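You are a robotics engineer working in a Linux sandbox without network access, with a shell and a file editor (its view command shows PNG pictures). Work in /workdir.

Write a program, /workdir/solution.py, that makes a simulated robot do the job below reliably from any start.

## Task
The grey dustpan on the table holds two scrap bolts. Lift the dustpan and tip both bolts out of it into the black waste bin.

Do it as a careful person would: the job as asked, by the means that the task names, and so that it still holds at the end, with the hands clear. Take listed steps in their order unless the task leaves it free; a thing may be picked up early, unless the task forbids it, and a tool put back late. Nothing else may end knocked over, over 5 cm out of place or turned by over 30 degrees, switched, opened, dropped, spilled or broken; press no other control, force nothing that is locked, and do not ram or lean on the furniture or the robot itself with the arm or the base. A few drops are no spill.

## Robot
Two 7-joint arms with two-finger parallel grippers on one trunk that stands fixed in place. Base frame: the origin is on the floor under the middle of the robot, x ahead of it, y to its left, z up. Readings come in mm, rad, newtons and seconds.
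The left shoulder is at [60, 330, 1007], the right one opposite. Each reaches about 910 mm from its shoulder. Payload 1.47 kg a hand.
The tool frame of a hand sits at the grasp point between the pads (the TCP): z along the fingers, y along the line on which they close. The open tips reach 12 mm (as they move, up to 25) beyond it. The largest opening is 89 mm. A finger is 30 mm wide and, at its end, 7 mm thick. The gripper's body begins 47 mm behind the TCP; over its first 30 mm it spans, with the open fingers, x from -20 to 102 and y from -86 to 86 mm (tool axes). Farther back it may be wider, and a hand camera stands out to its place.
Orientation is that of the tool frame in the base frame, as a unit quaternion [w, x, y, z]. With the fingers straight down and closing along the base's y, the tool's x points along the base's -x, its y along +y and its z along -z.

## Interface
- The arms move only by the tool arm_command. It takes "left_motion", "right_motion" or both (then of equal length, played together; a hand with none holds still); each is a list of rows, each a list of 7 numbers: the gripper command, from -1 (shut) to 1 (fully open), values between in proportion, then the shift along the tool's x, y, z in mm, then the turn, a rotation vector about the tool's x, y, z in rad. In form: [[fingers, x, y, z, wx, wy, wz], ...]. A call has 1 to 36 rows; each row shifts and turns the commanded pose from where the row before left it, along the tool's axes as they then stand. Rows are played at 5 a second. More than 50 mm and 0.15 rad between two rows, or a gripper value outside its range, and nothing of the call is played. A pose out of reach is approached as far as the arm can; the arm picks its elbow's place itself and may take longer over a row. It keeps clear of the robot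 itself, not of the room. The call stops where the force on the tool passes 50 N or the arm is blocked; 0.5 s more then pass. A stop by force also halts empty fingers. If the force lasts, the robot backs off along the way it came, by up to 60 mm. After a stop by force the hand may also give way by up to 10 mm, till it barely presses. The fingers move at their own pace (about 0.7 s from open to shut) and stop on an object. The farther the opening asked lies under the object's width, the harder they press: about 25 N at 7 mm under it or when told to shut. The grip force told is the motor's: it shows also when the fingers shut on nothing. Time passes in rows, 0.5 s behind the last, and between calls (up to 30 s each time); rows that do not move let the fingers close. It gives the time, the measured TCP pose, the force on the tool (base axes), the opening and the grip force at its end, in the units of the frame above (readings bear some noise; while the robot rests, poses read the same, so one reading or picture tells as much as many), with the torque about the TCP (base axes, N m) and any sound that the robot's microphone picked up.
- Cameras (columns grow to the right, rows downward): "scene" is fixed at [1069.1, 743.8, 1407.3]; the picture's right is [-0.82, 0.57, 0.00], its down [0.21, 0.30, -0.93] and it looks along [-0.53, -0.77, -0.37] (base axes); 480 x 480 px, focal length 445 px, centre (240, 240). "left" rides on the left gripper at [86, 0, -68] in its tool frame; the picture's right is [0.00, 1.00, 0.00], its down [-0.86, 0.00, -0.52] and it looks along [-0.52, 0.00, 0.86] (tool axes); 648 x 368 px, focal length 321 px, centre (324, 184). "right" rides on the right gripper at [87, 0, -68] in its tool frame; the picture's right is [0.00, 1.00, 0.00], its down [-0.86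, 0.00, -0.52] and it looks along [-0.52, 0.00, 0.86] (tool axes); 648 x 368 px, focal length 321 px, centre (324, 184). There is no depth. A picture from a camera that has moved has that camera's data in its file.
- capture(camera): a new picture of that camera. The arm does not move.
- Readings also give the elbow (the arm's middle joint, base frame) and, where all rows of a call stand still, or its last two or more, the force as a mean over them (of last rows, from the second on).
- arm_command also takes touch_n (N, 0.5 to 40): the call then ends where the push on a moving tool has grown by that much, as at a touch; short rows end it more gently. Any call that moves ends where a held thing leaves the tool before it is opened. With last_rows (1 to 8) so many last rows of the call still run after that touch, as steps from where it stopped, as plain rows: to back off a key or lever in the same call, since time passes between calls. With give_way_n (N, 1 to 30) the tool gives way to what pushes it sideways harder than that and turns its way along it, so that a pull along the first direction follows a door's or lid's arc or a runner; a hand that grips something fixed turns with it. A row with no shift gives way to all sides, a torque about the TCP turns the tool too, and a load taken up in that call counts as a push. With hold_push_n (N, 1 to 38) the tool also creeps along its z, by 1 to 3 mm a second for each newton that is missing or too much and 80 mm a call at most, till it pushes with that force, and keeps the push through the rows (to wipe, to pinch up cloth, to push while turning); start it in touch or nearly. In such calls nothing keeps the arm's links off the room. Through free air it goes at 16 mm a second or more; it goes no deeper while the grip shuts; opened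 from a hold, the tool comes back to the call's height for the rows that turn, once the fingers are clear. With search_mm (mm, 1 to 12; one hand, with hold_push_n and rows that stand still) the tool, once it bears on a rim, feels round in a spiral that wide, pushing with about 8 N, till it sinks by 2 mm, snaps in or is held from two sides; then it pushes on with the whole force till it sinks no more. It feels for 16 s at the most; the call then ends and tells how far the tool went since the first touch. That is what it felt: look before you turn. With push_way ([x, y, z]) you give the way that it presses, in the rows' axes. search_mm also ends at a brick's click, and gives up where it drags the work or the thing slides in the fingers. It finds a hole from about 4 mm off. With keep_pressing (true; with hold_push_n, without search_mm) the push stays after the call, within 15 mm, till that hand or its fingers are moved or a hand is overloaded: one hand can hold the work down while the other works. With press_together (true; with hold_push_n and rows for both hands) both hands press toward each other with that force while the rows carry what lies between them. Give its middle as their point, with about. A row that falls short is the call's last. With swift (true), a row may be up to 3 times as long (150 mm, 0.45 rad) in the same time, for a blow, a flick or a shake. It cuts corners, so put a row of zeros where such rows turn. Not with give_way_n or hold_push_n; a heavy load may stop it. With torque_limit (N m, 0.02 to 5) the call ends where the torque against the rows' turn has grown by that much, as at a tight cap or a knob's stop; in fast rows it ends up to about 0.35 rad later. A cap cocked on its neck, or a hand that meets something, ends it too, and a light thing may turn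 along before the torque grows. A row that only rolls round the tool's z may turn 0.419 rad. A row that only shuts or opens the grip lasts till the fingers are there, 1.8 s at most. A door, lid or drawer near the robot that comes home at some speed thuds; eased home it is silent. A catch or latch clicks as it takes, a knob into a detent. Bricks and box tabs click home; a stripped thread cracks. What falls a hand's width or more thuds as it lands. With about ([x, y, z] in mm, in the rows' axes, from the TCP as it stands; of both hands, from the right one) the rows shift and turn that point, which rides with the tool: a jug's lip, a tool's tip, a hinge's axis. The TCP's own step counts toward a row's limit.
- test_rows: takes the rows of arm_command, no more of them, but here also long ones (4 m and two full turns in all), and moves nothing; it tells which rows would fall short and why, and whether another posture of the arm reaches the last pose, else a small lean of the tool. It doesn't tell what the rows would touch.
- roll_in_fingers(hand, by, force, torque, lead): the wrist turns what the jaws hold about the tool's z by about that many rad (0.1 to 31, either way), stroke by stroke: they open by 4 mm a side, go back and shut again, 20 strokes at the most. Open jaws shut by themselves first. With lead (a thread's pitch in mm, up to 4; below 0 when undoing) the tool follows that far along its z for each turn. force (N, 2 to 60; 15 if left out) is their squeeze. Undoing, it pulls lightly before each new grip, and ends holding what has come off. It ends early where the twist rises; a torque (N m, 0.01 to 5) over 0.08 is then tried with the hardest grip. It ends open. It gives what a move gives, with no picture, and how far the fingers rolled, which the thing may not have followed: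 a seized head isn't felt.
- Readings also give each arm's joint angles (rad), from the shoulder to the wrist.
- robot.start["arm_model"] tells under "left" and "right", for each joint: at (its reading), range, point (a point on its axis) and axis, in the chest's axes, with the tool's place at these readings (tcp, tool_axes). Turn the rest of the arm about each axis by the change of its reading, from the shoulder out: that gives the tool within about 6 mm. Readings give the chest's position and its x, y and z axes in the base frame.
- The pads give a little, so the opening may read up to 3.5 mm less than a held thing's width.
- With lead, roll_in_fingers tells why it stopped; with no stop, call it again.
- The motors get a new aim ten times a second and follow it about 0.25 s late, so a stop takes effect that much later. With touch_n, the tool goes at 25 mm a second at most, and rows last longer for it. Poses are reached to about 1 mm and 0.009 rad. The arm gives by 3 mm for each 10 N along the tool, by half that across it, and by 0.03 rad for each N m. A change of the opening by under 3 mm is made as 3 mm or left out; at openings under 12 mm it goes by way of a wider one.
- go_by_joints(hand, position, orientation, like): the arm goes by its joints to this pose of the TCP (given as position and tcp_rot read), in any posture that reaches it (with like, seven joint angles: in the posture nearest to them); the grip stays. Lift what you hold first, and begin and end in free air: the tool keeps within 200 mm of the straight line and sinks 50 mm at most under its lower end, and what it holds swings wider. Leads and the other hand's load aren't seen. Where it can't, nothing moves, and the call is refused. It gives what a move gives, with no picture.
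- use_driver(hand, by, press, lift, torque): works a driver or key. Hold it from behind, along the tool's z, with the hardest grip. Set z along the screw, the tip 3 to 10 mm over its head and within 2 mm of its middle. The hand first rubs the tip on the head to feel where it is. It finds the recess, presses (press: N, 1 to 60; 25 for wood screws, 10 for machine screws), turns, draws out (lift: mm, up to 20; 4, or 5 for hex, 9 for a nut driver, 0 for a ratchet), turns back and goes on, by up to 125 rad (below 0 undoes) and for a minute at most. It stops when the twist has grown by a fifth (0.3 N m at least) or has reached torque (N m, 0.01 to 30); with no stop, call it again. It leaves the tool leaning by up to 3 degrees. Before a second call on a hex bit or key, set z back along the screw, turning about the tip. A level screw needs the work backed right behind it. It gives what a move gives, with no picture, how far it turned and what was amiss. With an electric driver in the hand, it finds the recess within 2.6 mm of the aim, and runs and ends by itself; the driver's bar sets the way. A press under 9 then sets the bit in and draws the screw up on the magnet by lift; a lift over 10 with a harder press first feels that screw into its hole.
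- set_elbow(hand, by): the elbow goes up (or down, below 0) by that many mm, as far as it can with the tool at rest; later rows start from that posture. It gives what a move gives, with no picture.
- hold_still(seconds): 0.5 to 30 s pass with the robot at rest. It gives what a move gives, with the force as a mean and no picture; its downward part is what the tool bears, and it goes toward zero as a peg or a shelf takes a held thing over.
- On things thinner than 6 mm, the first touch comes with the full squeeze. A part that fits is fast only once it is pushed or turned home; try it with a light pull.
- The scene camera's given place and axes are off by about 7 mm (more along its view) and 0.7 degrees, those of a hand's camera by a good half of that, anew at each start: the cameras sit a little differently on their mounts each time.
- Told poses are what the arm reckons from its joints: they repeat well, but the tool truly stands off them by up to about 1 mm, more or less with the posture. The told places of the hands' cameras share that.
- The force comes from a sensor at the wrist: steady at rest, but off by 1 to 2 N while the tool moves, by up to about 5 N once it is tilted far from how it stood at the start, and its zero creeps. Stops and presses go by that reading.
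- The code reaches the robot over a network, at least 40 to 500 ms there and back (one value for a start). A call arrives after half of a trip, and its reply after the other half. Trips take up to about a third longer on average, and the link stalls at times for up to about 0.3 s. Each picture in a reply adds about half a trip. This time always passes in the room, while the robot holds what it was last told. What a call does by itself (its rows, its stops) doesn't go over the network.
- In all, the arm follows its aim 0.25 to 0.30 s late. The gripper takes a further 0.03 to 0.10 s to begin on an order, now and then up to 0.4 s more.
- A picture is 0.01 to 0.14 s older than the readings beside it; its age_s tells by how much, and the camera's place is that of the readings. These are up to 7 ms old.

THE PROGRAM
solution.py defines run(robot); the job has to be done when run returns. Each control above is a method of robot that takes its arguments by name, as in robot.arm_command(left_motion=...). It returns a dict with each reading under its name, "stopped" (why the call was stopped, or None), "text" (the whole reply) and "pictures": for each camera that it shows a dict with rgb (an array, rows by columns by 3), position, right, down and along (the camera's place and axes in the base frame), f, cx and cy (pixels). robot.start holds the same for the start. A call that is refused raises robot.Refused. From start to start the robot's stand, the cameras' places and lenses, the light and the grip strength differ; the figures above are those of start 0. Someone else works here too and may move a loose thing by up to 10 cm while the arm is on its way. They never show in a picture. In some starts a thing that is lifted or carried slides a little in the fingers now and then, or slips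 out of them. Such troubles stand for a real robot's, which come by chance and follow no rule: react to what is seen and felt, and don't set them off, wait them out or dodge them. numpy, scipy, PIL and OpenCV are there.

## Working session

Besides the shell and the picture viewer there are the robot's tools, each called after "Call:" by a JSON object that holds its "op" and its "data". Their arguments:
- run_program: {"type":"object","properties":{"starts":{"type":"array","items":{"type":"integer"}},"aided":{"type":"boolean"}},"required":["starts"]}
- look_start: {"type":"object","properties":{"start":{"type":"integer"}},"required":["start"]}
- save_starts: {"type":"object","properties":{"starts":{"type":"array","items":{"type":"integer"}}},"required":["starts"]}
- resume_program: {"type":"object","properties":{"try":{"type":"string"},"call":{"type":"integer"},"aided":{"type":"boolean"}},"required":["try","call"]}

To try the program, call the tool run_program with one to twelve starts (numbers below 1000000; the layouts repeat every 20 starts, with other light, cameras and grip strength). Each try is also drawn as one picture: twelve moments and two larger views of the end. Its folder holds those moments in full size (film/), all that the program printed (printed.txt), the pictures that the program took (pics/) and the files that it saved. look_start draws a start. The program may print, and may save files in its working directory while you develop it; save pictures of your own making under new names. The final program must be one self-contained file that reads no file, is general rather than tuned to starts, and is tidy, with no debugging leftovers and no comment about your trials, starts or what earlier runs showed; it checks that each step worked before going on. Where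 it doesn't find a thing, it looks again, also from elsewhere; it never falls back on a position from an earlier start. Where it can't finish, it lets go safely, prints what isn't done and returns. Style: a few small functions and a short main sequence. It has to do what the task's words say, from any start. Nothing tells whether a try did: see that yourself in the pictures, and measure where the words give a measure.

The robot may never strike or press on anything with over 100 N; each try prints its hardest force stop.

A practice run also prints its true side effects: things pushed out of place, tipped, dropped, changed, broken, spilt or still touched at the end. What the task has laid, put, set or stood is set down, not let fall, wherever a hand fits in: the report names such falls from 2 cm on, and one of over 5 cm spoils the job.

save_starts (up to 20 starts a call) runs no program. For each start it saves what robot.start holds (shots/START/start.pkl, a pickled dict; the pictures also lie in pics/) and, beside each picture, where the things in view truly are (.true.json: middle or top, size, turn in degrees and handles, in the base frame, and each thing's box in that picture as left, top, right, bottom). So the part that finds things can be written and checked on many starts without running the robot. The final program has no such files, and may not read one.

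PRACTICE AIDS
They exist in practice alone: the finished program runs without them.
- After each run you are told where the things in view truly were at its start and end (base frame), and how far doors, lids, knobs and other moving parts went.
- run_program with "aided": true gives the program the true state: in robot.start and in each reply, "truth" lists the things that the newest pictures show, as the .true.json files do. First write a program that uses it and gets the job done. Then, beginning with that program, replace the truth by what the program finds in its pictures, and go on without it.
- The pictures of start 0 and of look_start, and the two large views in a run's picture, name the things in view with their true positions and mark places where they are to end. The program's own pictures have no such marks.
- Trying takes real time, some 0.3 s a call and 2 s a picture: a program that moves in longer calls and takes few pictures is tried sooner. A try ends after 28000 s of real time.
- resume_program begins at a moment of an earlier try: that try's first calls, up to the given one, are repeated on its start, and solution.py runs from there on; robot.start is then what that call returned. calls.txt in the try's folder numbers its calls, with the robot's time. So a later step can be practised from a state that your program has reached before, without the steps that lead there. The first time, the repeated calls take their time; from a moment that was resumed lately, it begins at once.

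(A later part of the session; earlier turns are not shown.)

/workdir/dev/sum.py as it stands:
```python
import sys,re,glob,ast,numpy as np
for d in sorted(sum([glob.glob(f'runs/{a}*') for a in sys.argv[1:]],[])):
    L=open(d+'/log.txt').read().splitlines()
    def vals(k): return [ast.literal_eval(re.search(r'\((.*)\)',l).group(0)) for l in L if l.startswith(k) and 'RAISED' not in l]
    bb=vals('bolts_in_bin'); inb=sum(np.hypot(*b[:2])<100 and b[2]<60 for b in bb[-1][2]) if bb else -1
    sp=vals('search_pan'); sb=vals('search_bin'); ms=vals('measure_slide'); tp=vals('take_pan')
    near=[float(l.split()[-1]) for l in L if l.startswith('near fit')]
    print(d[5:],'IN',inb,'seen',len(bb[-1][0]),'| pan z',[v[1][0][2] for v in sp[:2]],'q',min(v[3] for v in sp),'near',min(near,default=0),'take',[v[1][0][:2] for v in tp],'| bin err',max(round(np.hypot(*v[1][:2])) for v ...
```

Call:
{"op": "run_program", "data": {"starts": [156,141,151,162,163,164,165,166,167,168,169,170], "aided": true}}

```text
start 156: the program ran to its end; ended at 80 s after 60 calls; force stops 0; side effects: none; picture: runs/019_start156/film.png
truly, at the start (base frame, mm): dustpan middle [690.0, 258.0, 802.0], turned -90.0 degrees; waste bin middle [755.0, -186.0, 906.0], turned -90.0 degrees; bolt middle [720.0, 220.0, 782.0], turned -90.0 degrees; bolt middle [660.0, 220.0, 782.0], turned -90.0 degrees
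truly, at the end (base frame, mm): dustpan middle [682.0, 256.0, 802.0], turned -90.0 degrees; waste bin middle [756.0, -186.0, 906.0], turned -90.0 degrees; bolt middle [740.0, -245.0, 780.0], turned 28.0 degrees; bolt middle [785.0, -163.0, 780.0], turned -126.0 degrees
Setback: the pan slipped out of the fingers
Done: the bolts are in the bin, the dustpan is back.

start 141: the program ran to its end; ended at 63 s after 39 calls; force stops 0; side effects: none; picture: runs/019_start141/film.png
truly, at the start (base frame, mm): dustpan middle [690.0, 258.0, 802.0], turned -90.0 degrees; waste bin middle [755.0, -186.0, 906.0], turned -90.0 degrees; bolt middle [720.0, 220.0, 782.0], turned -90.0 degrees; bolt middle [660.0, 220.0, 782.0], turned -90.0 degrees
truly, at the end (base frame, mm): dustpan middle [692.0, 256.0, 802.0], turned -90.0 degrees; waste bin middle [755.0, -186.0, 906.0], turned -90.0 degrees; bolt middle [790.0, -256.0, 783.0], turned 24.0 degrees; bolt middle [713.0, -125.0, 783.0], turned 48.0 degrees
Done: the bolts are in the bin, the dustpan is back.

start 151: the program ran to its end; ended at 111 s after 83 calls; force stops 0; side effects: none; picture: runs/019_start151/film.png
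truly, at the start (base frame, mm): dustpan middle [690.0, 208.0, 802.0], turned -90.0 degrees; waste bin middle [755.0, -236.0, 906.0], turned -90.0 degrees; bolt middle [720.0, 170.0, 782.0], turned -90.0 degrees; bolt middle [660.0, 170.0, 782.0], turned -90.0 degrees
truly, at the end (base frame, mm): dustpan middle [691.0, 208.0, 802.0], turned -90.0 degrees; waste bin middle [755.0, -237.0, 906.0], turned -90.0 degrees; bolt middle [777.0, -176.0, 783.0], turned -5.0 degrees; bolt middle [719.0, -280.0, 784.0], turned 73.0 degrees
Setback: the pan did not come up with the fingers
Done: the bolts are in the bin, the dustpan is back.

start 162: the program ran to its end; ended at 56 s after 39 calls; force stops 0; side effects: none; picture: runs/019_start162/film.png
truly, at the start (base frame, mm): dustpan middle [690.0, 208.0, 802.0], turned -90.0 degrees; waste bin middle [755.0, -236.0, 906.0], turned -90.0 degrees; bolt middle [720.0, 170.0, 782.0], turned -90.0 degrees; bolt middle [660.0, 170.0, 782.0], turned -90.0 degrees
truly, at the end (base frame, mm): dustpan middle [690.0, 208.0, 802.0], turned -90.0 degrees; waste bin middle [756.0, -236.0, 906.0], turned -89.0 degrees; bolt middle [727.0, -177.0, 783.0], turned 149.0 degrees; bolt middle [778.0, -179.0, 780.0], turned -117.0 degrees
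Done: the bolts are in the bin, the dustpan is back.

start 163: the program ran to its end; ended at 95 s after 64 calls; force stops 0; side effects: none; picture: runs/019_start163/film.png
truly, at the start (base frame, mm): dustpan middle [640.0, 258.0, 802.0], turned -90.0 degrees; waste bin middle [705.0, -186.0, 906.0], turned -90.0 degrees; bolt middle [670.0, 220.0, 782.0], turned -90.0 degrees; bolt middle [610.0, 220.0, 782.0], turned -90.0 degrees
truly, at the end (base frame, mm): dustpan middle [645.0, 258.0, 802.0], turned -89.0 degrees; waste bin middle [706.0, -186.0, 906.0], turned -90.0 degrees; bolt middle [786.0, -190.0, 780.0], turned 91.0 degrees; bolt middle [669.0, -134.0, 783.0], turned -72.0 degrees
Done: the bolts are in the bin, the dustpan is back.

start 164: the program ran to its end; ended at 62 s after 39 calls; force stops 0; side effects: none; picture: runs/019_start164/film.png
truly, at the start (base frame, mm): dustpan middle [690.0, 258.0, 802.0], turned -90.0 degrees; waste bin middle [755.0, -186.0, 906.0], turned -90.0 degrees; bolt middle [720.0, 220.0, 782.0], turned -90.0 degrees; bolt middle [660.0, 220.0, 782.0], turned -90.0 degrees
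truly, at the end (base frame, mm): dustpan middle [690.0, 257.0, 802.0], turned -90.0 degrees; waste bin middle [755.0, -186.0, 906.0], turned -90.0 degrees; bolt middle [807.0, -219.0, 782.0], turned 30.0 degrees; bolt middle [708.0, -247.0, 783.0], turned 143.0 degrees
Done: the bolts are in the bin, the dustpan is back.

start 165: the program ran to its end; ended at 57 s after 39 calls; force stops 0; side effects: none; picture: runs/019_start165/film.png
truly, at the start (base frame, mm): dustpan middle [690.0, 208.0, 802.0], turned -90.0 degrees; waste bin middle [755.0, -236.0, 906.0], turned -90.0 degrees; bolt middle [720.0, 170.0, 782.0], turned -90.0 degrees; bolt middle [660.0, 170.0, 782.0], turned -90.0 degrees
truly, at the end (base frame, mm): dustpan middle [684.0, 206.0, 802.0], turned -89.0 degrees; waste bin middle [757.0, -238.0, 906.0], turned -90.0 degrees; bolt middle [836.0, -228.0, 782.0], turned 87.0 degrees; bolt middle [809.0, -273.0, 781.0], turned -68.0 degrees
Done: the bolts are in the bin, the dustpan is back.

start 166: the program ran to its end; ended at 54 s after 36 calls; force stops 0; side effects: none; picture: runs/019_start166/film.png
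truly, at the start (base frame, mm): dustpan middle [640.0, 258.0, 802.0], turned -90.0 degrees; waste bin middle [705.0, -186.0, 906.0], turned -90.0 degrees; bolt middle [670.0, 220.0, 782.0], turned -90.0 degrees; bolt middle [610.0, 220.0, 782.0], turned -90.0 degrees
truly, at the end (base frame, mm): dustpan middle [638.0, 243.0, 802.0], turned -88.0 degrees; waste bin middle [705.0, -186.0, 906.0], turned -90.0 degrees; bolt middle [672.0, -192.0, 782.0], turned 100.0 degrees; bolt middle [633.0, -206.0, 781.0], turned -108.0 degrees
Setback: the pan slipped out of the fingers
Done: the bolts are in the bin, the dustpan is back.

start 167: the program ran to its end; ended at 110 s after 61 calls; force stops 0; side effects: none; picture: runs/019_start167/film.png
truly, at the start (base frame, mm): dustpan middle [690.0, 258.0, 802.0], turned -90.0 degrees; waste bin middle [755.0, -186.0, 906.0], turned -90.0 degrees; bolt middle [720.0, 220.0, 782.0], turned -90.0 degrees; bolt middle [660.0, 220.0, 782.0], turned -90.0 degrees
truly, at the end (base frame, mm): dustpan middle [689.0, 254.0, 802.0], turned -90.0 degrees; waste bin middle [756.0, -186.0, 906.0], turned -90.0 degrees; bolt middle [767.0, -193.0, 781.0], turned 154.0 degrees; bolt middle [708.0, -218.0, 784.0], turned -155.0 degrees
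Setback: the pan did not come up with the fingers
Done: the bolts are in the bin, the dustpan is back.

start 168: the program ran to its end; ended at 56 s after 36 calls; force stops 0; side effects: none; picture: runs/019_start168/film.png
truly, at the start (base frame, mm): dustpan middle [690.0, 208.0, 802.0], turned -90.0 degrees; waste bin middle [755.0, -236.0, 906.0], turned -90.0 degrees; bolt middle [720.0, 170.0, 782.0], turned -90.0 degrees; bolt middle [660.0, 170.0, 782.0], turned -90.0 degrees
truly, at the end (base frame, mm): dustpan middle [686.0, 213.0, 802.0], turned -89.0 degrees; waste bin middle [756.0, -236.0, 906.0], turned -90.0 degrees; bolt middle [819.0, -248.0, 783.0], turned 68.0 degrees; bolt middle [776.0, -224.0, 783.0], turned -49.0 degrees
Setback: the pan slipped out of the fingers
Done: the bolts are in the bin, the dustpan is back.

start 169: the program ran to its end; ended at 164 s after 126 calls; force stops 0; side effects: none; picture: runs/019_start169/film.png
truly, at the start (base frame, mm): dustpan middle [640.0, 258.0, 802.0], turned -90.0 degrees; waste bin middle [705.0, -186.0, 906.0], turned -90.0 degrees; bolt middle [670.0, 220.0, 782.0], turned -90.0 degrees; bolt middle [610.0, 220.0, 782.0], turned -90.0 degrees
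truly, at the end (base frame, mm): dustpan middle [642.0, 260.0, 802.0], turned -90.0 degrees; waste bin middle [705.0, -186.0, 906.0], turned -90.0 degrees; bolt middle [733.0, -266.0, 781.0], turned 13.0 degrees; bolt middle [690.0, -120.0, 781.0], turned -30.0 degrees
Setback: the pan did not come up with the fingers
Setback: the pan did not come up with the fingers
Setback: the pan slipped out of the fingers
Done: the bolts are in the bin, the dustpan is back.

start 170: the program ran to its end; ended at 98 s after 64 calls; force stops 0; side effects: none; picture: runs/019_start170/film.png
truly, at the start (base frame, mm): dustpan middle [690.0, 258.0, 802.0], turned -90.0 degrees; waste bin middle [755.0, -186.0, 906.0], turned -90.0 degrees; bolt middle [720.0, 220.0, 782.0], turned -90.0 degrees; bolt middle [660.0, 220.0, 782.0], turned -90.0 degrees
truly, at the end (base frame, mm): dustpan middle [689.0, 259.0, 802.0], turned -89.0 degrees; waste bin middle [752.0, -188.0, 906.0], turned -91.0 degrees; bolt middle [811.0, -201.0, 781.0], turned -66.0 degrees; bolt middle [723.0, -147.0, 783.0], turned -174.0 degrees
Done: the bolts are in the bin, the dustpan is back.
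```

```bash
cd /workdir; python dev/sum.py 019 | cut -c1-200; for s in 166 168; do sed -n '/^plan_pour/,$p' runs/019_start$s/log.txt | head -9 | cut -c1-220; echo; done; grep -h "left the tool" runs/01[1-9]*/log.txt | awk '{print $6, $(NF-12), $0}' | cut -c1-130
```

```text
019_start141 IN 2 seen 2 | pan z [0, 0] q 0.93 near 0.84 take [[2, -1]] | bin err 8 q 0.89 | sunk [1, 3, 7, 6] m 0.78  []
019_start151 IN 2 seen 2 | pan z [-2, 1] q 0.91 near 0.82 take [[0, 2], [0, 2], [-1, 3]] | bin err 10 q 0.93 | sunk [1, 1, 6, 5, 19, 19, 1, 1, 25] m 0.78  ['lift RAISED the pan did not come up with th
019_start156 IN 2 seen 2 | pan z [3, 4] q 0.96 near 0.92 take [[3, 0], [1, -1]] | bin err 6 q 0.78 | sunk [0, 1, 4, 8, 8] m 0.78  ['lift RAISED the pan slipped out of the fingers']
019_start162 IN 2 seen 2 | pan z [-5, -3] q 0.93 near 0.92 take [[-4, 0]] | bin err 9 q 0.89 | sunk [1, 1, 1, 0] m 0.81  []
019_start163 IN 2 seen 2 | pan z [-1, 2] q 0.87 near 0.78 take [[-2, 1], [-3, 1]] | bin err 10 q 0.89 | sunk [2, 1, 2, 1, 2, 2, 1] m 0.83  []
019_start164 IN 2 seen 2 | pan z [4, 5] q 0.9 near 0.81 take [[-1, 0]] | bin err 6 q 0.89 | sunk [1, 1, 3, 2] m 0.84  []
019_start165 IN 2 seen 2 | pan z [2, 4] q 0.94 near 0.83 take [[0, 2]] | bin err 16 q 0.74 | sunk [2, 1, 2, 2] m 0.86  []
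019_start166 IN 2 seen 2 | pan z [-4, -1] q 0.93 near 0.71 take [[-2, -1]] | bin err 10 q 0.88 | sunk [1, 0] m 0.86  ['put_down RAISED the pan slipped out of the fingers']
019_start167 IN 2 seen 2 | pan z [3, 3] q 0.85 near 0.75 take [[0, 1], [0, -1]] | bin err 7 q 0.92 | sunk [19, 19, 6, 10, 23, 23] m 0.66  ['lift RAISED the pan did not come up with the fingers']
019_start168 IN 2 seen 2 | pan z [-3, 2] q 0.93 near 0.82 take [[-3, 0]] | bin err 7 q 0.78 | sunk [1, 0] m 0.82  ['put_down RAISED the pan slipped out of the fingers']
019_start169 IN 2 seen 2 | pan z [-1, 1] q 0.95 near 0.75 take [[-2, 0], [-1, 1], [-1, -1], [-1, 0], [0, 0]] | bin err 7 q 0.78 | sunk [20, 20, 19, 18, 1, 1, 4, 3, 1, 0, 1, 0] m 0.84  ['lift RAISED th
019_start170 IN 2 seen 2 | pan z [-5, -2] q 0.93 near 0.85 take [[-3, 1], [-3, -1]] | bin err 17 q 0.88 | sunk [1, 1, 1, 1, 1, 1, 0] m 0.79  []
plan_pour ([665, -169, 1085], -85.9) 0.00s
   mv 28.5 2 [518, 233, 822] w 3.2 Fz -3.2 pan [639.0, 259.0, 818.0] -89.0 1 bin [705, -186] [[669, 221, 798], [609, 221, 799]]   
measure_slide ('pinch', [-0.4, 0.0, -0.7], 'pitch', 0.1, 'match', 0.96) 0.05s
   mv 31.2 8 [522, 102, 1107] w 3.2 Fz -3.2 pan [641.0, 136.0, 1101.0] -86.0 5 bin [705, -186] [[675, 98, 1084], [615, 94, 1085]]   
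measure_slide ('pinch', [-0.3, 0.0, 0.2], 'pitch', -0.7, 'match', 0.86) 0.05s
search_bin ('err', [-3, 2, 1], 'q', 0.88, 'span', 135) 0.07s
   mv 36.4 15 [548, -216, 1221] w 3.2 Fz -2.4 pan [668.0, -199.0, 1235.0] 96.0 97 bin [705, -186] [[672, -192, 782], [633, -206, 781]] thud, thud  
   mv 41.1 19 [516, 233, 855] w 0.0 Fz -0.3 pan [638.0, 243.0, 802.0] -88.0 0 bin [705, -186] [[672, -192, 782], [633, -206, 781]] thud stopped in row 19 (right hand): the held thing left the tool; the commanded 
put_down RAISED the pan slipped out of the fingers

plan_pour ([723, -220, 1084], -85.0) 0.00s
   mv 31.5 2 [569, 183, 821] w 3.2 Fz -4.0 pan [690.0, 208.0, 817.0] -90.0 1 bin [755, -236] [[720, 170, 797], [660, 170, 798]]   
measure_slide ('pinch', [-0.6, 0.0, -0.9], 'pitch', -0.0, 'match', 0.97) 0.06s
   mv 34.5 8 [574, 48, 1105] w 3.2 Fz -3.7 pan [693.0, 83.0, 1101.0] -85.0 5 bin [755, -236] [[727, 47, 1085], [667, 41, 1085]]   
measure_slide ('pinch', [-0.5, 0.0, -0.4], 'pitch', -0.5, 'match', 0.82) 0.06s
search_bin ('err', [-1, -1, 0], 'q', 0.78, 'span', 135) 0.07s
   mv 39.5 15 [606, -270, 1221] w 3.2 Fz -2.5 pan [727.0, -259.0, 1242.0] 93.0 92 bin [756, -236] [[819, -248, 783], [779, -216, 789]] thud, thud  
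   mv 44.3 19 [566, 184, 855] w 0.0 Fz -0.2 pan [686.0, 213.0, 802.0] -89.0 0 bin [756, -236] [[819, -248, 783], [776, -224, 783]]  stopped in row 19 (right hand): the held thing left the tool; the commanded 
put_down RAISED the pan slipped out of the fingers

954] in    mv 32.2 8 [572, 190, 954] w 0.0 Fz -1.1 pan [674.0, 272.0, 802.0] -85.0 0 bin [755, -186] [[722, 235, 782], [648, 233, 
923] in    mv 57.5 8 [556, 211, 923] w 0.0 Fz -1.2 pan [668.0, 278.0, 802.0] -84.0 0 bin [755, -186] [[718, 240, 782], [643, 238, 
982] in    mv 30.8 8 [567, 128, 982] w 0.0 Fz 0.1 pan [669.0, 210.0, 802.0] -83.0 0 bin [755, -236] [[730, 178, 782], [650, 168, 7
935] in    mv 57.6 8 [550, 147, 935] w 0.0 Fz -0.1 pan [657.0, 216.0, 802.0] -82.0 0 bin [755, -236] [[731, 183, 782], [640, 174, 
943] in    mv 34.5 8 [564, 147, 943] w 0.0 Fz -0.2 pan [672.0, 218.0, 802.0] -88.0 0 bin [755, -236] [[712, 178, 782], [643, 181, 
953] in    mv 32.6 8 [568, 145, 953] w 0.0 Fz -0.4 pan [671.0, 220.0, 802.0] -85.0 0 bin [755, -236] [[707, 186, 782], [647, 182, 
963] in    mv 35.1 8 [572, 183, 963] w 0.0 Fz -1.6 pan [674.0, 268.0, 802.0] -85.0 0 bin [755, -186] [[724, 229, 782], [639, 226, 
920] in    mv 63.2 8 [560, 205, 920] w 0.0 Fz -0.8 pan [677.0, 270.0, 802.0] -86.0 0 bin [755, -186] [[727, 230, 782], [629, 223, 
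940] in    mv 92.7 8 [563, 196, 940] w 0.0 Fz -0.5 pan [668.0, 280.0, 802.0] -85.0 0 bin [755, -186] [[727, 239, 782], [632, 237, 
923] in    mv 31.2 8 [572, 158, 923] w 0.0 Fz -0.4 pan [689.0, 213.0, 802.0] -90.0 0 bin [755, -236] [[718, 174, 782], [659, 174, 
863] in    mv 48.8 19 [569, 228, 863] w 0.0 Fz 0.0 pan [687.0, 257.0, 802.0] -89.0 0 bin [755, -187] [[753, -235, 782], [689, -207
857] in    mv 77.8 3 [572, 182, 857] w 0.0 Fz -0.6 pan [682.0, 217.0, 802.0] -88.0 0 bin [754, -236] []  stopped in row 3 (right h
930] in    mv 30.8 8 [563, 202, 930] w 0.0 Fz 0.4 pan [677.0, 266.0, 802.0] -90.0 0 bin [755, -186] [[711, 225, 782], [646, 228, 7
855] in    mv 41.1 19 [516, 233, 855] w 0.0 Fz -0.3 pan [638.0, 243.0, 802.0] -88.0 0 bin [705, -186] [[672, -192, 782], [633, -20
855] in    mv 44.3 19 [566, 184, 855] w 0.0 Fz -0.2 pan [686.0, 213.0, 802.0] -89.0 0 bin [756, -236] [[819, -248, 783], [776, -22
875] in    mv 125.6 4 [519, 223, 875] w 0.0 Fz -0.7 pan [636.0, 207.0, 802.0] -88.0 0 bin [705, -186] [[733, -266, 781], [690, -12
```

```bash
cd /workdir; sed -n 1,400p dev/core.py
```

```text
"""Tips the bolts out of the dustpan into the waste bin and puts the dustpan back.

The right hand pinches the pan's side wall and pours over the lip; the left hand only watches.
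Lengths are in mm, angles in degrees, and poses are 4 x 4 matrices.
"""
import cv2
import numpy as np
from numpy.linalg import inv, norm
from scipy.optimize import least_squares, minimize
from scipy.spatial.transform import Rotation

# The pan's frame: origin under the middle of the lip, x out of the mouth, z up.
PAN_HALF, PAN_DEPTH, WALL_TOP, WALL_KINK, LIP_STRIP = 122.5, 215.0, 50.0, 170.0, 45.0
PAN_MIDDLE, PAN_HEEL = np.array([-PAN_DEPTH / 2, 0, 0]), np.array([-185.0, 0, 20])
PAN_BODY = np.array([[x, side * PAN_HALF, z] for side in (-1, 1) for x, z in
                     ((0, 1), (-WALL_KINK, WALL_TOP), (-PAN_DEPTH, WALL_TOP), (-PAN_DEPTH, 1))])
HANDLE_ROOT, HANDLE_END, HANDLE_HALF = np.array([-235.0, 0, 45]), np.array([-325.0, 0, 54]), 11.0
PINCH = np.array([-145.0, -121, 34])  # the TCP on the right wall, its tips just over the pan's floor

# The bin's frame: origin under its middle.
BIN_RIM, BIN_FOOT, BIN_HEIGHT = 118.0, 92.0, 272.0
RING = np.array([[np.cos(a), np.sin(a), 0] for a in np.linspace(0, 2 * np.pi, 48, endpoint=False)])
BIN_BODY = np.vstack([RING * BIN_FOOT, RING * BIN_RIM + [0, 0, BIN_HEIGHT]])

BOLTS, ATTEMPTS = 2, 8
OPEN, AJAR, SHUT = 1.0, -0.1, -1.0
SHOULDER, UP = np.array([60.0, -330, 1007]), np.array([0.0, 0, 1])
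AHEAD, HEIGHTS = np.array([700.0, 0, 0]), np.arange(680, 881, 50)  # where the search for things begins
VIEWPOINTS = np.array([(0, 0, 0), (-60, 200, 0), (-60, -200, 0), (100, 0, 0), (-100, -400, 0)])
CAMERA_SLACK, NEAR_SLACK = 6.0, (30, 30, 10, 5)
GOOD_FIT, FAIR_FIT = 0.6, 0.5  # shares of a model's edges that must agree: to find a thing, and to confirm it


class Setback(Exception):
    """A step did not work; the job can go on after a fresh look."""


class Stuck(Exception):
    """The job cannot go on."""


# ---------------------------------------------------------------- geometry

def frame(place=(0, 0, 0), yaw=0.0, pitch=0.0, roll=0.0):
    """A pose; a positive pitch lowers the x axis."""
    pose = np.eye(4)
    pose[:3, :3] = Rotation.from_euler("ZYX", [yaw, pitch, roll], degrees=True).as_matrix()
    pose[:3, 3] = place
    return pose


def carry(pose, points):
    return np.asarray(points, float) @ pose[:3, :3].T + pose[:3, 3]


def raised(pose, height):
    return frame(UP * height) @ pose


def bearing(way):
    return np.degrees(np.arctan2(way[1], way[0]))


def apart(one, other):
    """How far the corners of the pan at one pose lie from those at the other, seen from above."""
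    return norm((carry(one, PAN_BODY) - carry(other, PAN_BODY))[:, :2], axis=1).max()


def grid(*axes):
    return np.stack(np.meshgrid(*axes, indexing="ij"), -1).reshape(-1, len(axes)).astype(float)


def plane(x0, x1, y0, y1):
    """A table of points 1 mm apart, at the height of a lying bolt."""
    return grid(np.arange(x0, x1 + 1), np.arange(y0, y1 + 1), [9]).reshape(x1 - x0 + 1, -1, 3)


# ---------------------------------------------------------------- seeing

class View:
    """A picture with its camera, and maps of how colourless and how light each pixel is."""

    def __init__(self, picture):
        self.eye = np.asarray(picture["position"], float)
        self.axes = np.array([picture[k] for k in ("right", "down", "along")], float)
        self.focal, self.centre = picture["f"], np.array([picture["cx"], picture["cy"]]) - 0.5
        rgb = cv2.GaussianBlur(np.asarray(picture["rgb"], np.float32), (0, 0), 0.8)
        self.light = np.log(rgb.mean(2) + 12)
        colour = np.log(rgb + 12) - self.light[..., None]
        some = colour[::4, ::4].reshape(-1, 3)
        coolest_first = some[np.argsort(some[:, 0] - some[:, 2])]
        neutral = np.median(np.array_split(coolest_first, 10)[1], 0)  # wood is warmer than grey things
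        self.grey = np.clip(1.2 - np.ptp(colour - neutral, axis=2) / 0.25, 0, 1)

    def project(self, points):
        local = (points - self.eye) @ self.axes.T
        return local[..., :2] / np.maximum(local[..., 2:], 1) * self.focal + self.centre

    def hide(self, points, margin):
        """Blanks what lies behind the convex body with these corners."""
        if ((points - self.eye) @ self.axes[2]).min() > 5:
            hull = cv2.convexHull(self.project(points).astype(np.int32))
            mask = cv2.fillConvexPoly(np.zeros(self.grey.shape, np.uint8), hull, 1)
            cv2.polylines(mask, [hull], True, 1, 2 * margin)
            self.grey[mask > 0] = self.light[mask > 0] = np.nan


def sample(image, pixels):
    """The image's values at a table of pixels, NaN outside it."""
    return cv2.remap(image, pixels.astype(np.float32), None, cv2.INTER_LINEAR, borderValue=np.nan)


def steps(image, inside, outside):
    """For each row of pixel pairs: how surely the image is higher inside than outside, -1 to 1."""
    return np.nan_to_num(np.clip((sample(image, inside) - sample(image, outside)) / 0.6, -1, 1)).mean(-1)


def pan_likeness(view, places, yaw):
    """For many places of the pan's middle: is there a grey tray with a dark lip and a handle?"""
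    def pixels(xs, ys, z):
        return view.project(places[:, None] + carry(frame(yaw=yaw), grid(xs, ys, [z]) - PAN_MIDDLE))

    across, lengthwise, handle = (-80, -40, 40, 80), (-80, -130, -180), (-265, -290, -315)
    lip, floor, front = pixels([-22], across, 2), pixels([-75], across, 2), pixels([25], across, 0)
    return (steps(view.light, floor, lip) + steps(view.light, front, lip) + steps(view.grey, lip, front)
            + 2 * steps(view.grey, pixels(lengthwise, (-95, 95), 15), pixels(lengthwise, (-152, 152), 15))
            + steps(view.grey, pixels([-185], across, 25), pixels([-250], across, 25))
            + steps(view.grey, pixels(handle, (0, 0), 50), pixels(handle, (-35, 35), 50)))


def bin_likeness(view, places):
    """For many places of the bin: is there a dark, colourless cone on a lighter ground?"""
    toward = (view.eye - places) * [1, 1, 0]
    toward /= norm(toward, axis=1, keepdims=True) + 1e-6
    spots = [(a, share) for a in (-90, 90) for share in (0.05, 0.35, 0.65)]
    spots += [(a, 0) for a in (-45, 0, 45)] + [(a, 1) for a in range(0, 360, 45)]
    inside, outside = (view.project(np.stack(
        [places + carry(frame(yaw=a), toward) * (BIN_FOOT + share * (BIN_RIM - BIN_FOOT) + gap)
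         + UP * share * BIN_HEIGHT for a, share in spots], 1)) for gap in (-22, 22))
    return steps(view.light, outside, inside) + steps(view.grey, inside, outside)


def outline(view, pose, corners):
    """The edges that bound a convex body in the picture, each with the body on its right."""
    order = cv2.convexHull(view.project(carry(pose, corners)).astype(np.float32), returnPoints=False)[:, 0]
    return zip(corners[order], corners[np.roll(order, -1)])


def pan_edges(view, pose):
    """Edges as (start, end, map): across each, its map falls from the right side to the left."""
    side = np.cross(HANDLE_END - HANDLE_ROOT, carry(inv(pose), view.eye) - HANDLE_ROOT)
    side *= HANDLE_HALF / norm(side)
    return [(start, end, view.grey) for start, end in outline(view, pose, PAN_BODY)] + [
        (HANDLE_END + side, HANDLE_ROOT + side, view.grey), (HANDLE_ROOT - side, HANDLE_END - side, view.grey),
        (np.array([-LIP_STRIP, 100, 3]), np.array([-LIP_STRIP, -100, 3]), view.light)]


def bin_edges(view, pose):
    dark = 0.5 * view.grey - view.light
    return [(start, end, dark) for start, end in outline(view, pose, BIN_BODY)]


def match_edges(view, pose, edges, reach):
    """Gives points on the model's visible edges, their normals, and the picture's edge for each.

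    Distances in the picture count in pixels, or in mm where the model is near."""
    points, normals, profiles = [], [], []
    offsets = np.arange(-reach - 2, reach + 3)
    for start, end, image in edges:
        count = max(1, int(norm(end - start) / 9))
        along = start + (end - start) * (np.arange(count)[:, None] + 0.5) / count
        way = np.diff(view.project(carry(pose, [start, end])), axis=0)[0]
        unit = np.maximum(1, view.focal / norm(carry(pose, along) - view.eye, axis=1, keepdims=True))
        normal = unit * [way[1], -way[0]] / (norm(way) + 1e-9)
        points.append(along)
        normals.append(normal)
        profiles.append(sample(image, view.project(carry(pose, along))[:, None] + offsets[:, None] * normal[:, None]))
    points, normals, profiles = np.vstack(points), np.vstack(normals), np.vstack(profiles)
    fall = (profiles[:, :-4] + profiles[:, 1:-3] - profiles[:, 3:-1] - profiles[:, 4:]) / 2
    seen = ~np.isnan(fall[:, reach])
    points, normals, fall, offsets = points[seen], normals[seen], np.nan_to_num(fall[seen]), offsets[2:-2]
    best = np.argmax(fall * (1 - 0.5 * (offsets / reach) ** 2), axis=1)
    top = fall[np.arange(len(best)), best, None]
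    peak = np.clip(fall - 0.6 * top, 0, None) * (abs(offsets - offsets[best, None]) < 3)
    shift = np.where(top[:, 0] > 0.2, peak @ offsets / (peak.sum(1) + 1e-9), np.nan)
    pixels = view.project(carry(pose, points)) + shift[:, None] * normals
    return points, normals / (normals ** 2).sum(1, keepdims=True), pixels


def fit(views, pose, edges_of, slack):
    """Moves a model till its edges lie on the pictures' edges; slack is how far x, y, z and yaw may be off.

    Each camera may stand a little off its told place. Gives the pose and the share of visible edges that agree."""
    def moved(change):
        return pose @ frame(change[:3] * slack[:3], change[3] * slack[3])

    def as_seen(change):
        return [frame(offset * CAMERA_SLACK) @ moved(change) for offset in change[4:].reshape(-1, 3)]

    def misses(change):
        gaps = [((view.project(carry(now, points)) - pixels) * normals).sum(1)
                for view, now, (points, normals, pixels) in zip(views, as_seen(change), matches)]
        return np.nan_to_num(np.concatenate(gaps), nan=99)

    def cost(change):
        miss = misses(change) / reach * 4
        return np.append(np.sign(miss) * np.sqrt(np.log1p(miss ** 2)), change)

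    change = np.zeros(4 + 3 * len(views))
    for reach in (24, 15, 9, 5, 4):
        matches = [match_edges(view, now, edges_of(view, now), reach) for view, now in zip(views, as_seen(change))]
        change = least_squares(cost, change, method="lm", max_nfev=80).x
    rest = abs(misses(change))
    return moved(change), (rest < 2.5).sum() / max(len(rest), 25)


def search_pan(views, heights):
    """The best fit of the pan anywhere in front of the robot at about these heights, and its quality."""
    places, yaws = grid(np.arange(300, 1001, 25), np.arange(-600, 701, 25), heights), np.arange(-180, 180, 12)
    scores = np.array([sum(pan_likeness(view, places, yaw) for view in views) for yaw in yaws])
    fits = []
    for _ in range(4):
        turn, spot = np.unravel_index(scores.argmax(), scores.shape)
        fits.append(fit(views, frame(places[spot], yaws[turn]) @ frame(-PAN_MIDDLE), pan_edges, (30, 30, 30, 10)))
        scores[:, norm(places - places[spot], axis=1) < 40] = -np.inf
    return max(fits, key=lambda found: found[1])


def search_bin(views, middle, span):
    """The best fit of the bin on the table within span of middle, and its quality."""
    places = middle + grid(np.arange(-span, span + 1, 15), np.arange(-span, span + 1, 15), [0])
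    best = places[np.argmax(sum(bin_likeness(view, places) for view in views))]
    return fit(views, frame(best), bin_edges, (30, 30, 0, 0))


def find_bolts(view, pose, spots, on_floor, least):
    """Which spots (a 1 mm grid in the frame of pose) hold a bar that is lighter than both its sides by least."""
    def turned(points, angle):
        return np.moveaxis(carry(frame(yaw=angle), points)[..., :2], -1, 0)

    def strip(angle, aside, width):
        along, across = turned(plane(-27, 27, -27, 27), angle)
        kernel = (abs(along) < 22) * np.exp(-((across - aside) / width) ** 2)
        return cv2.filter2D(patch, -1, kernel / kernel.sum())

    patch = sample(view.light, view.project(carry(pose, spots)))
    patch = np.nan_to_num(patch, nan=np.nanmedian(patch))
    ground = cv2.morphologyEx(patch, cv2.MORPH_OPEN, np.ones((21, 21)))
    found, angles = [], np.arange(0, 180, 10)
    while len(found) < BOLTS:
        scores = on_floor * [strip(a, 0, 3) - np.maximum(strip(a, 8, 1.5), strip(a, -8, 1.5)) for a in angles]
        turn, row, column = np.unravel_index(scores.argmax(), scores.shape)
        if scores.max() < least:
            break
        found.append(spots[row, column])
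        along, across = turned(spots - found[-1], angles[turn])
        patch = np.where((abs(along) < 42) & (abs(across) < 11), ground, patch)
    return found


def bolts_in_pan(view, pan):
    spots = plane(-230, -25, -135, 135)
    on_floor = (abs(spots[..., 0] + 120) < 65) & (abs(spots[..., 1] + 12) < 98)
    return find_bolts(view, fit([view], pan, pan_edges, NEAR_SLACK)[0], spots, on_floor, 0.07)


def bolts_in_bin(view, waste_bin):
    spots = plane(-130, 130, -130, 130)
    return find_bolts(view, waste_bin, spots, norm(spots, axis=-1) < BIN_FOOT + 10, 0.22)


def measure_slide(before, after, pan):
    """How the pan has moved in the fingers between two pictures of that hand's camera, as a pose in its own frame.

    The ribs and the teeth of the first picture, where the pan stood at this pose, are sought in the second.
    Also gives how well they match there, up to about 1."""
    def slide(change):
        forward, up, pitch = change
        return frame(PAN_HEEL + [forward, 0, up], pitch=pitch) @ frame(-PAN_HEEL)

    def mismatch(change):
        seen = sample(new, before.project(carry(pan @ slide(change), marks))[None])[0]
        return -np.nan_to_num(seen) @ pattern / (pattern @ pattern + 1e-9)

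    def refine(guess):
        options = {"initial_simplex": guess + 1.5 * np.eye(4, 3), "xatol": 0.2, "fatol": 0.002}
        return minimize(mismatch, guess, method="Nelder-Mead", options=options)

    old, new = (np.tanh((cv2.GaussianBlur(view.light, (0, 0), 1.5) - cv2.GaussianBlur(view.light, (0, 0), 6)) / 0.04)
                for view in (before, after))
    marks = np.vstack([grid(np.arange(-200, -135, 4), np.arange(-105, -5), [3]),
                       grid(np.arange(-215, -198), np.arange(-112, -35), [WALL_TOP - 1])])
    pattern = sample(old, before.project(carry(pan, marks))[None])[0]
    strong = np.flatnonzero(abs(pattern) > 0.4)[::3]
    marks, pattern = marks[strong], pattern[strong]
    guesses = sorted(grid(np.arange(-12, 13, 3), np.arange(-24, 7, 3), np.arange(-3, 13, 3)), key=mismatch)
    best = min(map(refine, [np.zeros(3), *guesses[:4]]), key=lambda result: result.fun)
    return slide(best.x), -best.fun


# ---------------------------------------------------------------- moving

WATCH = frame((450, 600, 1300), -70, -78, 180)  # the left tool, out of the right arm's way and facing the table


class Arms:
    """The robot with its latest readings, and the hold that the right hand has on the pan, if any."""

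    def __init__(self, robot):
        self.robot, self.readings, self.fingers = robot, robot.start, OPEN
        self.hold = None

    def tool(self, hand="right"):
        pose = frame(self.readings[hand + "_position"])
        pose[:3, :3] = Rotation.from_quat(np.roll(self.readings[hand + "_tcp_rot"], -1)).as_matrix()
        return pose

    def rows(self, poses, step, turn, hand="right"):
        """Rows that lead the tool through these poses in straight lines."""
        rows, now = [], self.tool(hand)
        for pose in poses:
            change = inv(now) @ pose
            spin = Rotation.from_matrix(change[:3, :3]).as_rotvec()
            count = int(np.ceil(max(norm(change[:3, 3]) / step, norm(spin) / turn, 1)))
            for done in range(count):
                shift = Rotation.from_rotvec(-spin * done / count).apply(change[:3, 3] / count)
                rows.append([self.fingers, *shift.tolist(), *(spin / count).tolist()])
            now = pose
        return rows

    def reaches(self, poses):
        return "every row is in reach" in self.robot.test_rows(right_motion=self.rows(poses, 4000, 2))["text"]

    def move(self, poses, hand="right", step=48, rest=0, **options):
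        """Moves through the poses; tells whether it ended early at a touch that was asked for."""
        rows = self.rows(poses, step, 0.145, hand) + [[self.fingers, 0, 0, 0, 0, 0, 0]] * rest
        for first in range(0, len(rows), 36):
            self.readings = self.robot.arm_command(**{hand + "_motion": rows[first:first + 36]}, **options)
            stopped = self.readings["stopped"] or ""
            if self.hold and ("left the tool" in stopped or self.readings["right_grip_width"] < 1):
                self.hold = None
                raise Setback("the pan slipped out of the fingers")
            if "as much as was asked" in stopped:
                return True
            if stopped:
                raise Setback(stopped)
        return False

    def set_fingers(self, fingers):
        self.fingers = fingers
        self.move([], rest=3)

    def picture(self, camera):
        return View(self.robot.capture(camera=camera)["pictures"][camera])

    def look(self, camera):
        """A new view, with the robot's own parts and what it holds blanked."""
        view = self.picture(camera)
        if camera != "scene":
            gap = self.readings[camera + "_grip_width"]
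            for side, thick, end in ((-1, 14, 25), (1, 14, 25), (-1, 40, -8), (1, 40, -8)):
                finger = grid((-15, 15), (side * gap / 2, side * (gap / 2 + thick)), (-40, end - gap / 9))
                view.hide(carry(self.tool(camera), finger), 9)
        if camera != "right":
            wrist = carry(self.tool(), grid((-60, 60), (-60, 60), (-300, -150)))
            view.hide(np.vstack([wrist, self.readings["right_elbow"] + grid(*[(-60, 60)] * 3)]), 3)
            view.hide(np.vstack([wrist, carry(self.tool(), grid((-25, 105), (-70, 70), (-90, -20)))]), 3)
        if self.hold:
            pan = self.hold.pan()
            view.hide(carry(pan, PAN_BODY), 6)
            view.hide(carry(pan, [HANDLE_ROOT, HANDLE_END]), 12)
        return view


class Hold:
    """The right hand's hold on the pan: grip is the tool's pose in the pan's frame."""

    def __init__(self, arms, grip):
        self.arms, self.grip, self.first_grip = arms, grip, grip
        self.taken_from, self.first_view = arms.tool() @ inv(grip), arms.picture("right")

    def pan(self):
        return self.arms.tool() @ inv(self.grip)

    def height(self):
        """How far the hand has risen since it took the pan."""
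        return self.arms.tool()[2, 3] - carry(self.taken_from, PINCH)[2]

    def bring(self, pan_poses, **options):
        return self.arms.move([pose @ self.grip for pose in pan_poses], **options)

    def check(self):
        """Corrects the grip for any slide in the fingers, and tells how far the pan has sunk in them."""
        slide, match = measure_slide(self.first_view, self.arms.picture("right"), self.taken_from)
        if match < 0.35:
            return np.inf
        self.grip = inv(slide) @ self.first_grip
        return self.grip[2, 3] - self.first_grip[2, 3]
```

```bash
cd /workdir; cp dev/core.py solution.py; grep -n "truth\|open(\|pickle\|sleep" solution.py; wc -l solution.py; md5sum solution.py
```

```text
628 solution.py
8825a3d1611f9afbf0b43cdabc8d1e14  solution.py
```

Call:
{"op": "run_program", "data": {"starts": [2000,2001,2002,2003,2004,2005,2006,2007,2008,2009,2010,2011]}}

```text
start 2000: the program ran to its end; ended at 55 s after 39 calls; force stops 0; side effects: none; picture: runs/020_start2000/film.png
truly, at the start (base frame, mm): dustpan middle [640.0, 258.0, 802.0], turned -90.0 degrees; waste bin middle [705.0, -186.0, 906.0], turned -90.0 degrees; bolt middle [670.0, 220.0, 782.0], turned -90.0 degrees; bolt middle [610.0, 220.0, 782.0], turned -90.0 degrees
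truly, at the end (base frame, mm): dustpan middle [639.0, 258.0, 802.0], turned -90.0 degrees; waste bin middle [709.0, -188.0, 906.0], turned -89.0 degrees; bolt middle [716.0, -234.0, 781.0], turned 115.0 degrees; bolt middle [726.0, -171.0, 781.0], turned -71.0 degrees
Done: the bolts are in the bin, the dustpan is back.

start 2001: the program ran to its end; ended at 56 s after 39 calls; force stops 0; side effects: none; picture: runs/020_start2001/film.png
truly, at the start (base frame, mm): dustpan middle [690.0, 258.0, 802.0], turned -90.0 degrees; waste bin middle [755.0, -186.0, 906.0], turned -90.0 degrees; bolt middle [720.0, 220.0, 782.0], turned -90.0 degrees; bolt middle [660.0, 220.0, 782.0], turned -90.0 degrees
truly, at the end (base frame, mm): dustpan middle [690.0, 257.0, 802.0], turned -91.0 degrees; waste bin middle [755.0, -184.0, 906.0], turned -90.0 degrees; bolt middle [783.0, -125.0, 780.0], turned 129.0 degrees; bolt middle [728.0, -199.0, 780.0], turned -23.0 degrees
Done: the bolts are in the bin, the dustpan is back.

start 2002: the program ran to its end; ended at 76 s after 39 calls; force stops 0; side effects: none; picture: runs/020_start2002/film.png
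truly, at the start (base frame, mm): dustpan middle [690.0, 208.0, 802.0], turned -90.0 degrees; waste bin middle [755.0, -236.0, 906.0], turned -90.0 degrees; bolt middle [720.0, 170.0, 782.0], turned -90.0 degrees; bolt middle [660.0, 170.0, 782.0], turned -90.0 degrees
truly, at the end (base frame, mm): dustpan middle [690.0, 207.0, 802.0], turned -90.0 degrees; waste bin middle [755.0, -236.0, 906.0], turned -90.0 degrees; bolt middle [771.0, -300.0, 783.0], turned 120.0 degrees; bolt middle [790.0, -180.0, 781.0], turned -175.0 degrees
Done: the bolts are in the bin, the dustpan is back.

start 2003: the program ran to its end; ended at 66 s after 39 calls; force stops 0; side effects: none; picture: runs/020_start2003/film.png
truly, at the start (base frame, mm): dustpan middle [640.0, 258.0, 802.0], turned -90.0 degrees; waste bin middle [705.0, -186.0, 906.0], turned -90.0 degrees; bolt middle [670.0, 220.0, 782.0], turned -90.0 degrees; bolt middle [610.0, 220.0, 782.0], turned -90.0 degrees
truly, at the end (base frame, mm): dustpan middle [637.0, 257.0, 802.0], turned -89.0 degrees; waste bin middle [705.0, -187.0, 906.0], turned -91.0 degrees; bolt middle [751.0, -203.0, 783.0], turned 83.0 degrees; bolt middle [730.0, -145.0, 780.0], turned -135.0 degrees
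Done: the bolts are in the bin, the dustpan is back.

start 2004: the program ran to its end; ended at 54 s after 39 calls; force stops 0; side effects: none; picture: runs/020_start2004/film.png
truly, at the start (base frame, mm): dustpan middle [690.0, 258.0, 802.0], turned -90.0 degrees; waste bin middle [755.0, -186.0, 906.0], turned -90.0 degrees; bolt middle [720.0, 220.0, 782.0], turned -90.0 degrees; bolt middle [660.0, 220.0, 782.0], turned -90.0 degrees
truly, at the end (base frame, mm): dustpan middle [691.0, 258.0, 802.0], turned -90.0 degrees; waste bin middle [755.0, -186.0, 906.0], turned -90.0 degrees; bolt middle [720.0, -150.0, 780.0], turned -134.0 degrees; bolt middle [740.0, -206.0, 784.0], turned -117.0 degrees
Done: the bolts are in the bin, the dustpan is back.

start 2005: the program ran to its end; ended at 64 s after 39 calls; force stops 0; side effects: none; picture: runs/020_start2005/film.png
truly, at the start (base frame, mm): dustpan middle [690.0, 208.0, 802.0], turned -90.0 degrees; waste bin middle [755.0, -236.0, 906.0], turned -90.0 degrees; bolt middle [720.0, 170.0, 782.0], turned -90.0 degrees; bolt middle [660.0, 170.0, 782.0], turned -90.0 degrees
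truly, at the end (base frame, mm): dustpan middle [689.0, 208.0, 802.0], turned -89.0 degrees; waste bin middle [757.0, -236.0, 906.0], turned -90.0 degrees; bolt middle [785.0, -262.0, 781.0], turned 67.0 degrees; bolt middle [750.0, -212.0, 783.0], turned 2.0 degrees
Done: the bolts are in the bin, the dustpan is back.

start 2006: the program ran to its end; ended at 61 s after 39 calls; force stops 0; side effects: none; picture: runs/020_start2006/film.png
truly, at the start (base frame, mm): dustpan middle [640.0, 258.0, 802.0], turned -90.0 degrees; waste bin middle [705.0, -186.0, 906.0], turned -90.0 degrees; bolt middle [670.0, 220.0, 782.0], turned -90.0 degrees; bolt middle [610.0, 220.0, 782.0], turned -90.0 degrees
truly, at the end (base frame, mm): dustpan middle [637.0, 257.0, 802.0], turned -90.0 degrees; waste bin middle [707.0, -187.0, 906.0], turned -90.0 degrees; bolt middle [669.0, -223.0, 784.0], turned 87.0 degrees; bolt middle [649.0, -161.0, 781.0], turned -51.0 degrees
Done: the bolts are in the bin, the dustpan is back.

start 2007: the program ran to its end; ended at 66 s after 39 calls; force stops 0; side effects: none; picture: runs/020_start2007/film.png
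truly, at the start (base frame, mm): dustpan middle [690.0, 258.0, 802.0], turned -90.0 degrees; waste bin middle [755.0, -186.0, 906.0], turned -90.0 degrees; bolt middle [720.0, 220.0, 782.0], turned -90.0 degrees; bolt middle [660.0, 220.0, 782.0], turned -90.0 degrees
truly, at the end (base frame, mm): dustpan middle [686.0, 257.0, 802.0], turned -90.0 degrees; waste bin middle [755.0, -186.0, 906.0], turned -90.0 degrees; bolt middle [797.0, -208.0, 784.0], turned 48.0 degrees; bolt middle [713.0, -168.0, 783.0], turned -60.0 degrees
Done: the bolts are in the bin, the dustpan is back.

start 2008: the program ran to its end; ended at 57 s after 39 calls; force stops 0; side effects: none; picture: runs/020_start2008/film.png
truly, at the start (base frame, mm): dustpan middle [690.0, 208.0, 802.0], turned -90.0 degrees; waste bin middle [755.0, -236.0, 906.0], turned -90.0 degrees; bolt middle [720.0, 170.0, 782.0], turned -90.0 degrees; bolt middle [660.0, 170.0, 782.0], turned -90.0 degrees
truly, at the end (base frame, mm): dustpan middle [692.0, 208.0, 802.0], turned -90.0 degrees; waste bin middle [754.0, -237.0, 906.0], turned -90.0 degrees; bolt middle [773.0, -173.0, 782.0], turned -177.0 degrees; bolt middle [710.0, -177.0, 780.0], turned -141.0 degrees
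Done: the bolts are in the bin, the dustpan is back.

start 2009: the program ran to its end; ended at 58 s after 39 calls; force stops 0; side effects: none; picture: runs/020_start2009/film.png
truly, at the start (base frame, mm): dustpan middle [640.0, 258.0, 802.0], turned -90.0 degrees; waste bin middle [705.0, -186.0, 906.0], turned -90.0 degrees; bolt middle [670.0, 220.0, 782.0], turned -90.0 degrees; bolt middle [610.0, 220.0, 782.0], turned -90.0 degrees
truly, at the end (base frame, mm): dustpan middle [640.0, 259.0, 802.0], turned -89.0 degrees; waste bin middle [705.0, -186.0, 906.0], turned -90.0 degrees; bolt middle [682.0, -257.0, 783.0], turned -180.0 degrees; bolt middle [673.0, -228.0, 783.0], turned 157.0 degrees
Done: the bolts are in the bin, the dustpan is back.

start 2010: the program ran to its end; ended at 52 s after 39 calls; force stops 0; side effects: none; picture: runs/020_start2010/film.png
truly, at the start (base frame, mm): dustpan middle [690.0, 258.0, 802.0], turned -90.0 degrees; waste bin middle [755.0, -186.0, 906.0], turned -90.0 degrees; bolt middle [720.0, 220.0, 782.0], turned -90.0 degrees; bolt middle [660.0, 220.0, 782.0], turned -90.0 degrees
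truly, at the end (base frame, mm): dustpan middle [688.0, 257.0, 802.0], turned -90.0 degrees; waste bin middle [755.0, -186.0, 906.0], turned -90.0 degrees; bolt middle [791.0, -184.0, 783.0], turned -159.0 degrees; bolt middle [692.0, -214.0, 781.0], turned 128.0 degrees
Done: the bolts are in the bin, the dustpan is back.

start 2011: the program ran to its end; ended at 59 s after 39 calls; force stops 0; side effects: none; picture: runs/020_start2011/film.png
truly, at the start (base frame, mm): dustpan middle [690.0, 208.0, 802.0], turned -90.0 degrees; waste bin middle [755.0, -236.0, 906.0], turned -90.0 degrees; bolt middle [720.0, 170.0, 782.0], turned -90.0 degrees; bolt middle [660.0, 170.0, 782.0], turned -90.0 degrees
truly, at the end (base frame, mm): dustpan middle [684.0, 207.0, 802.0], turned -90.0 degrees; waste bin middle [755.0, -236.0, 906.0], turned -90.0 degrees; bolt middle [742.0, -284.0, 780.0], turned 43.0 degrees; bolt middle [728.0, -314.0, 782.0], turned -21.0 degrees
Done: the bolts are in the bin, the dustpan is back.
```

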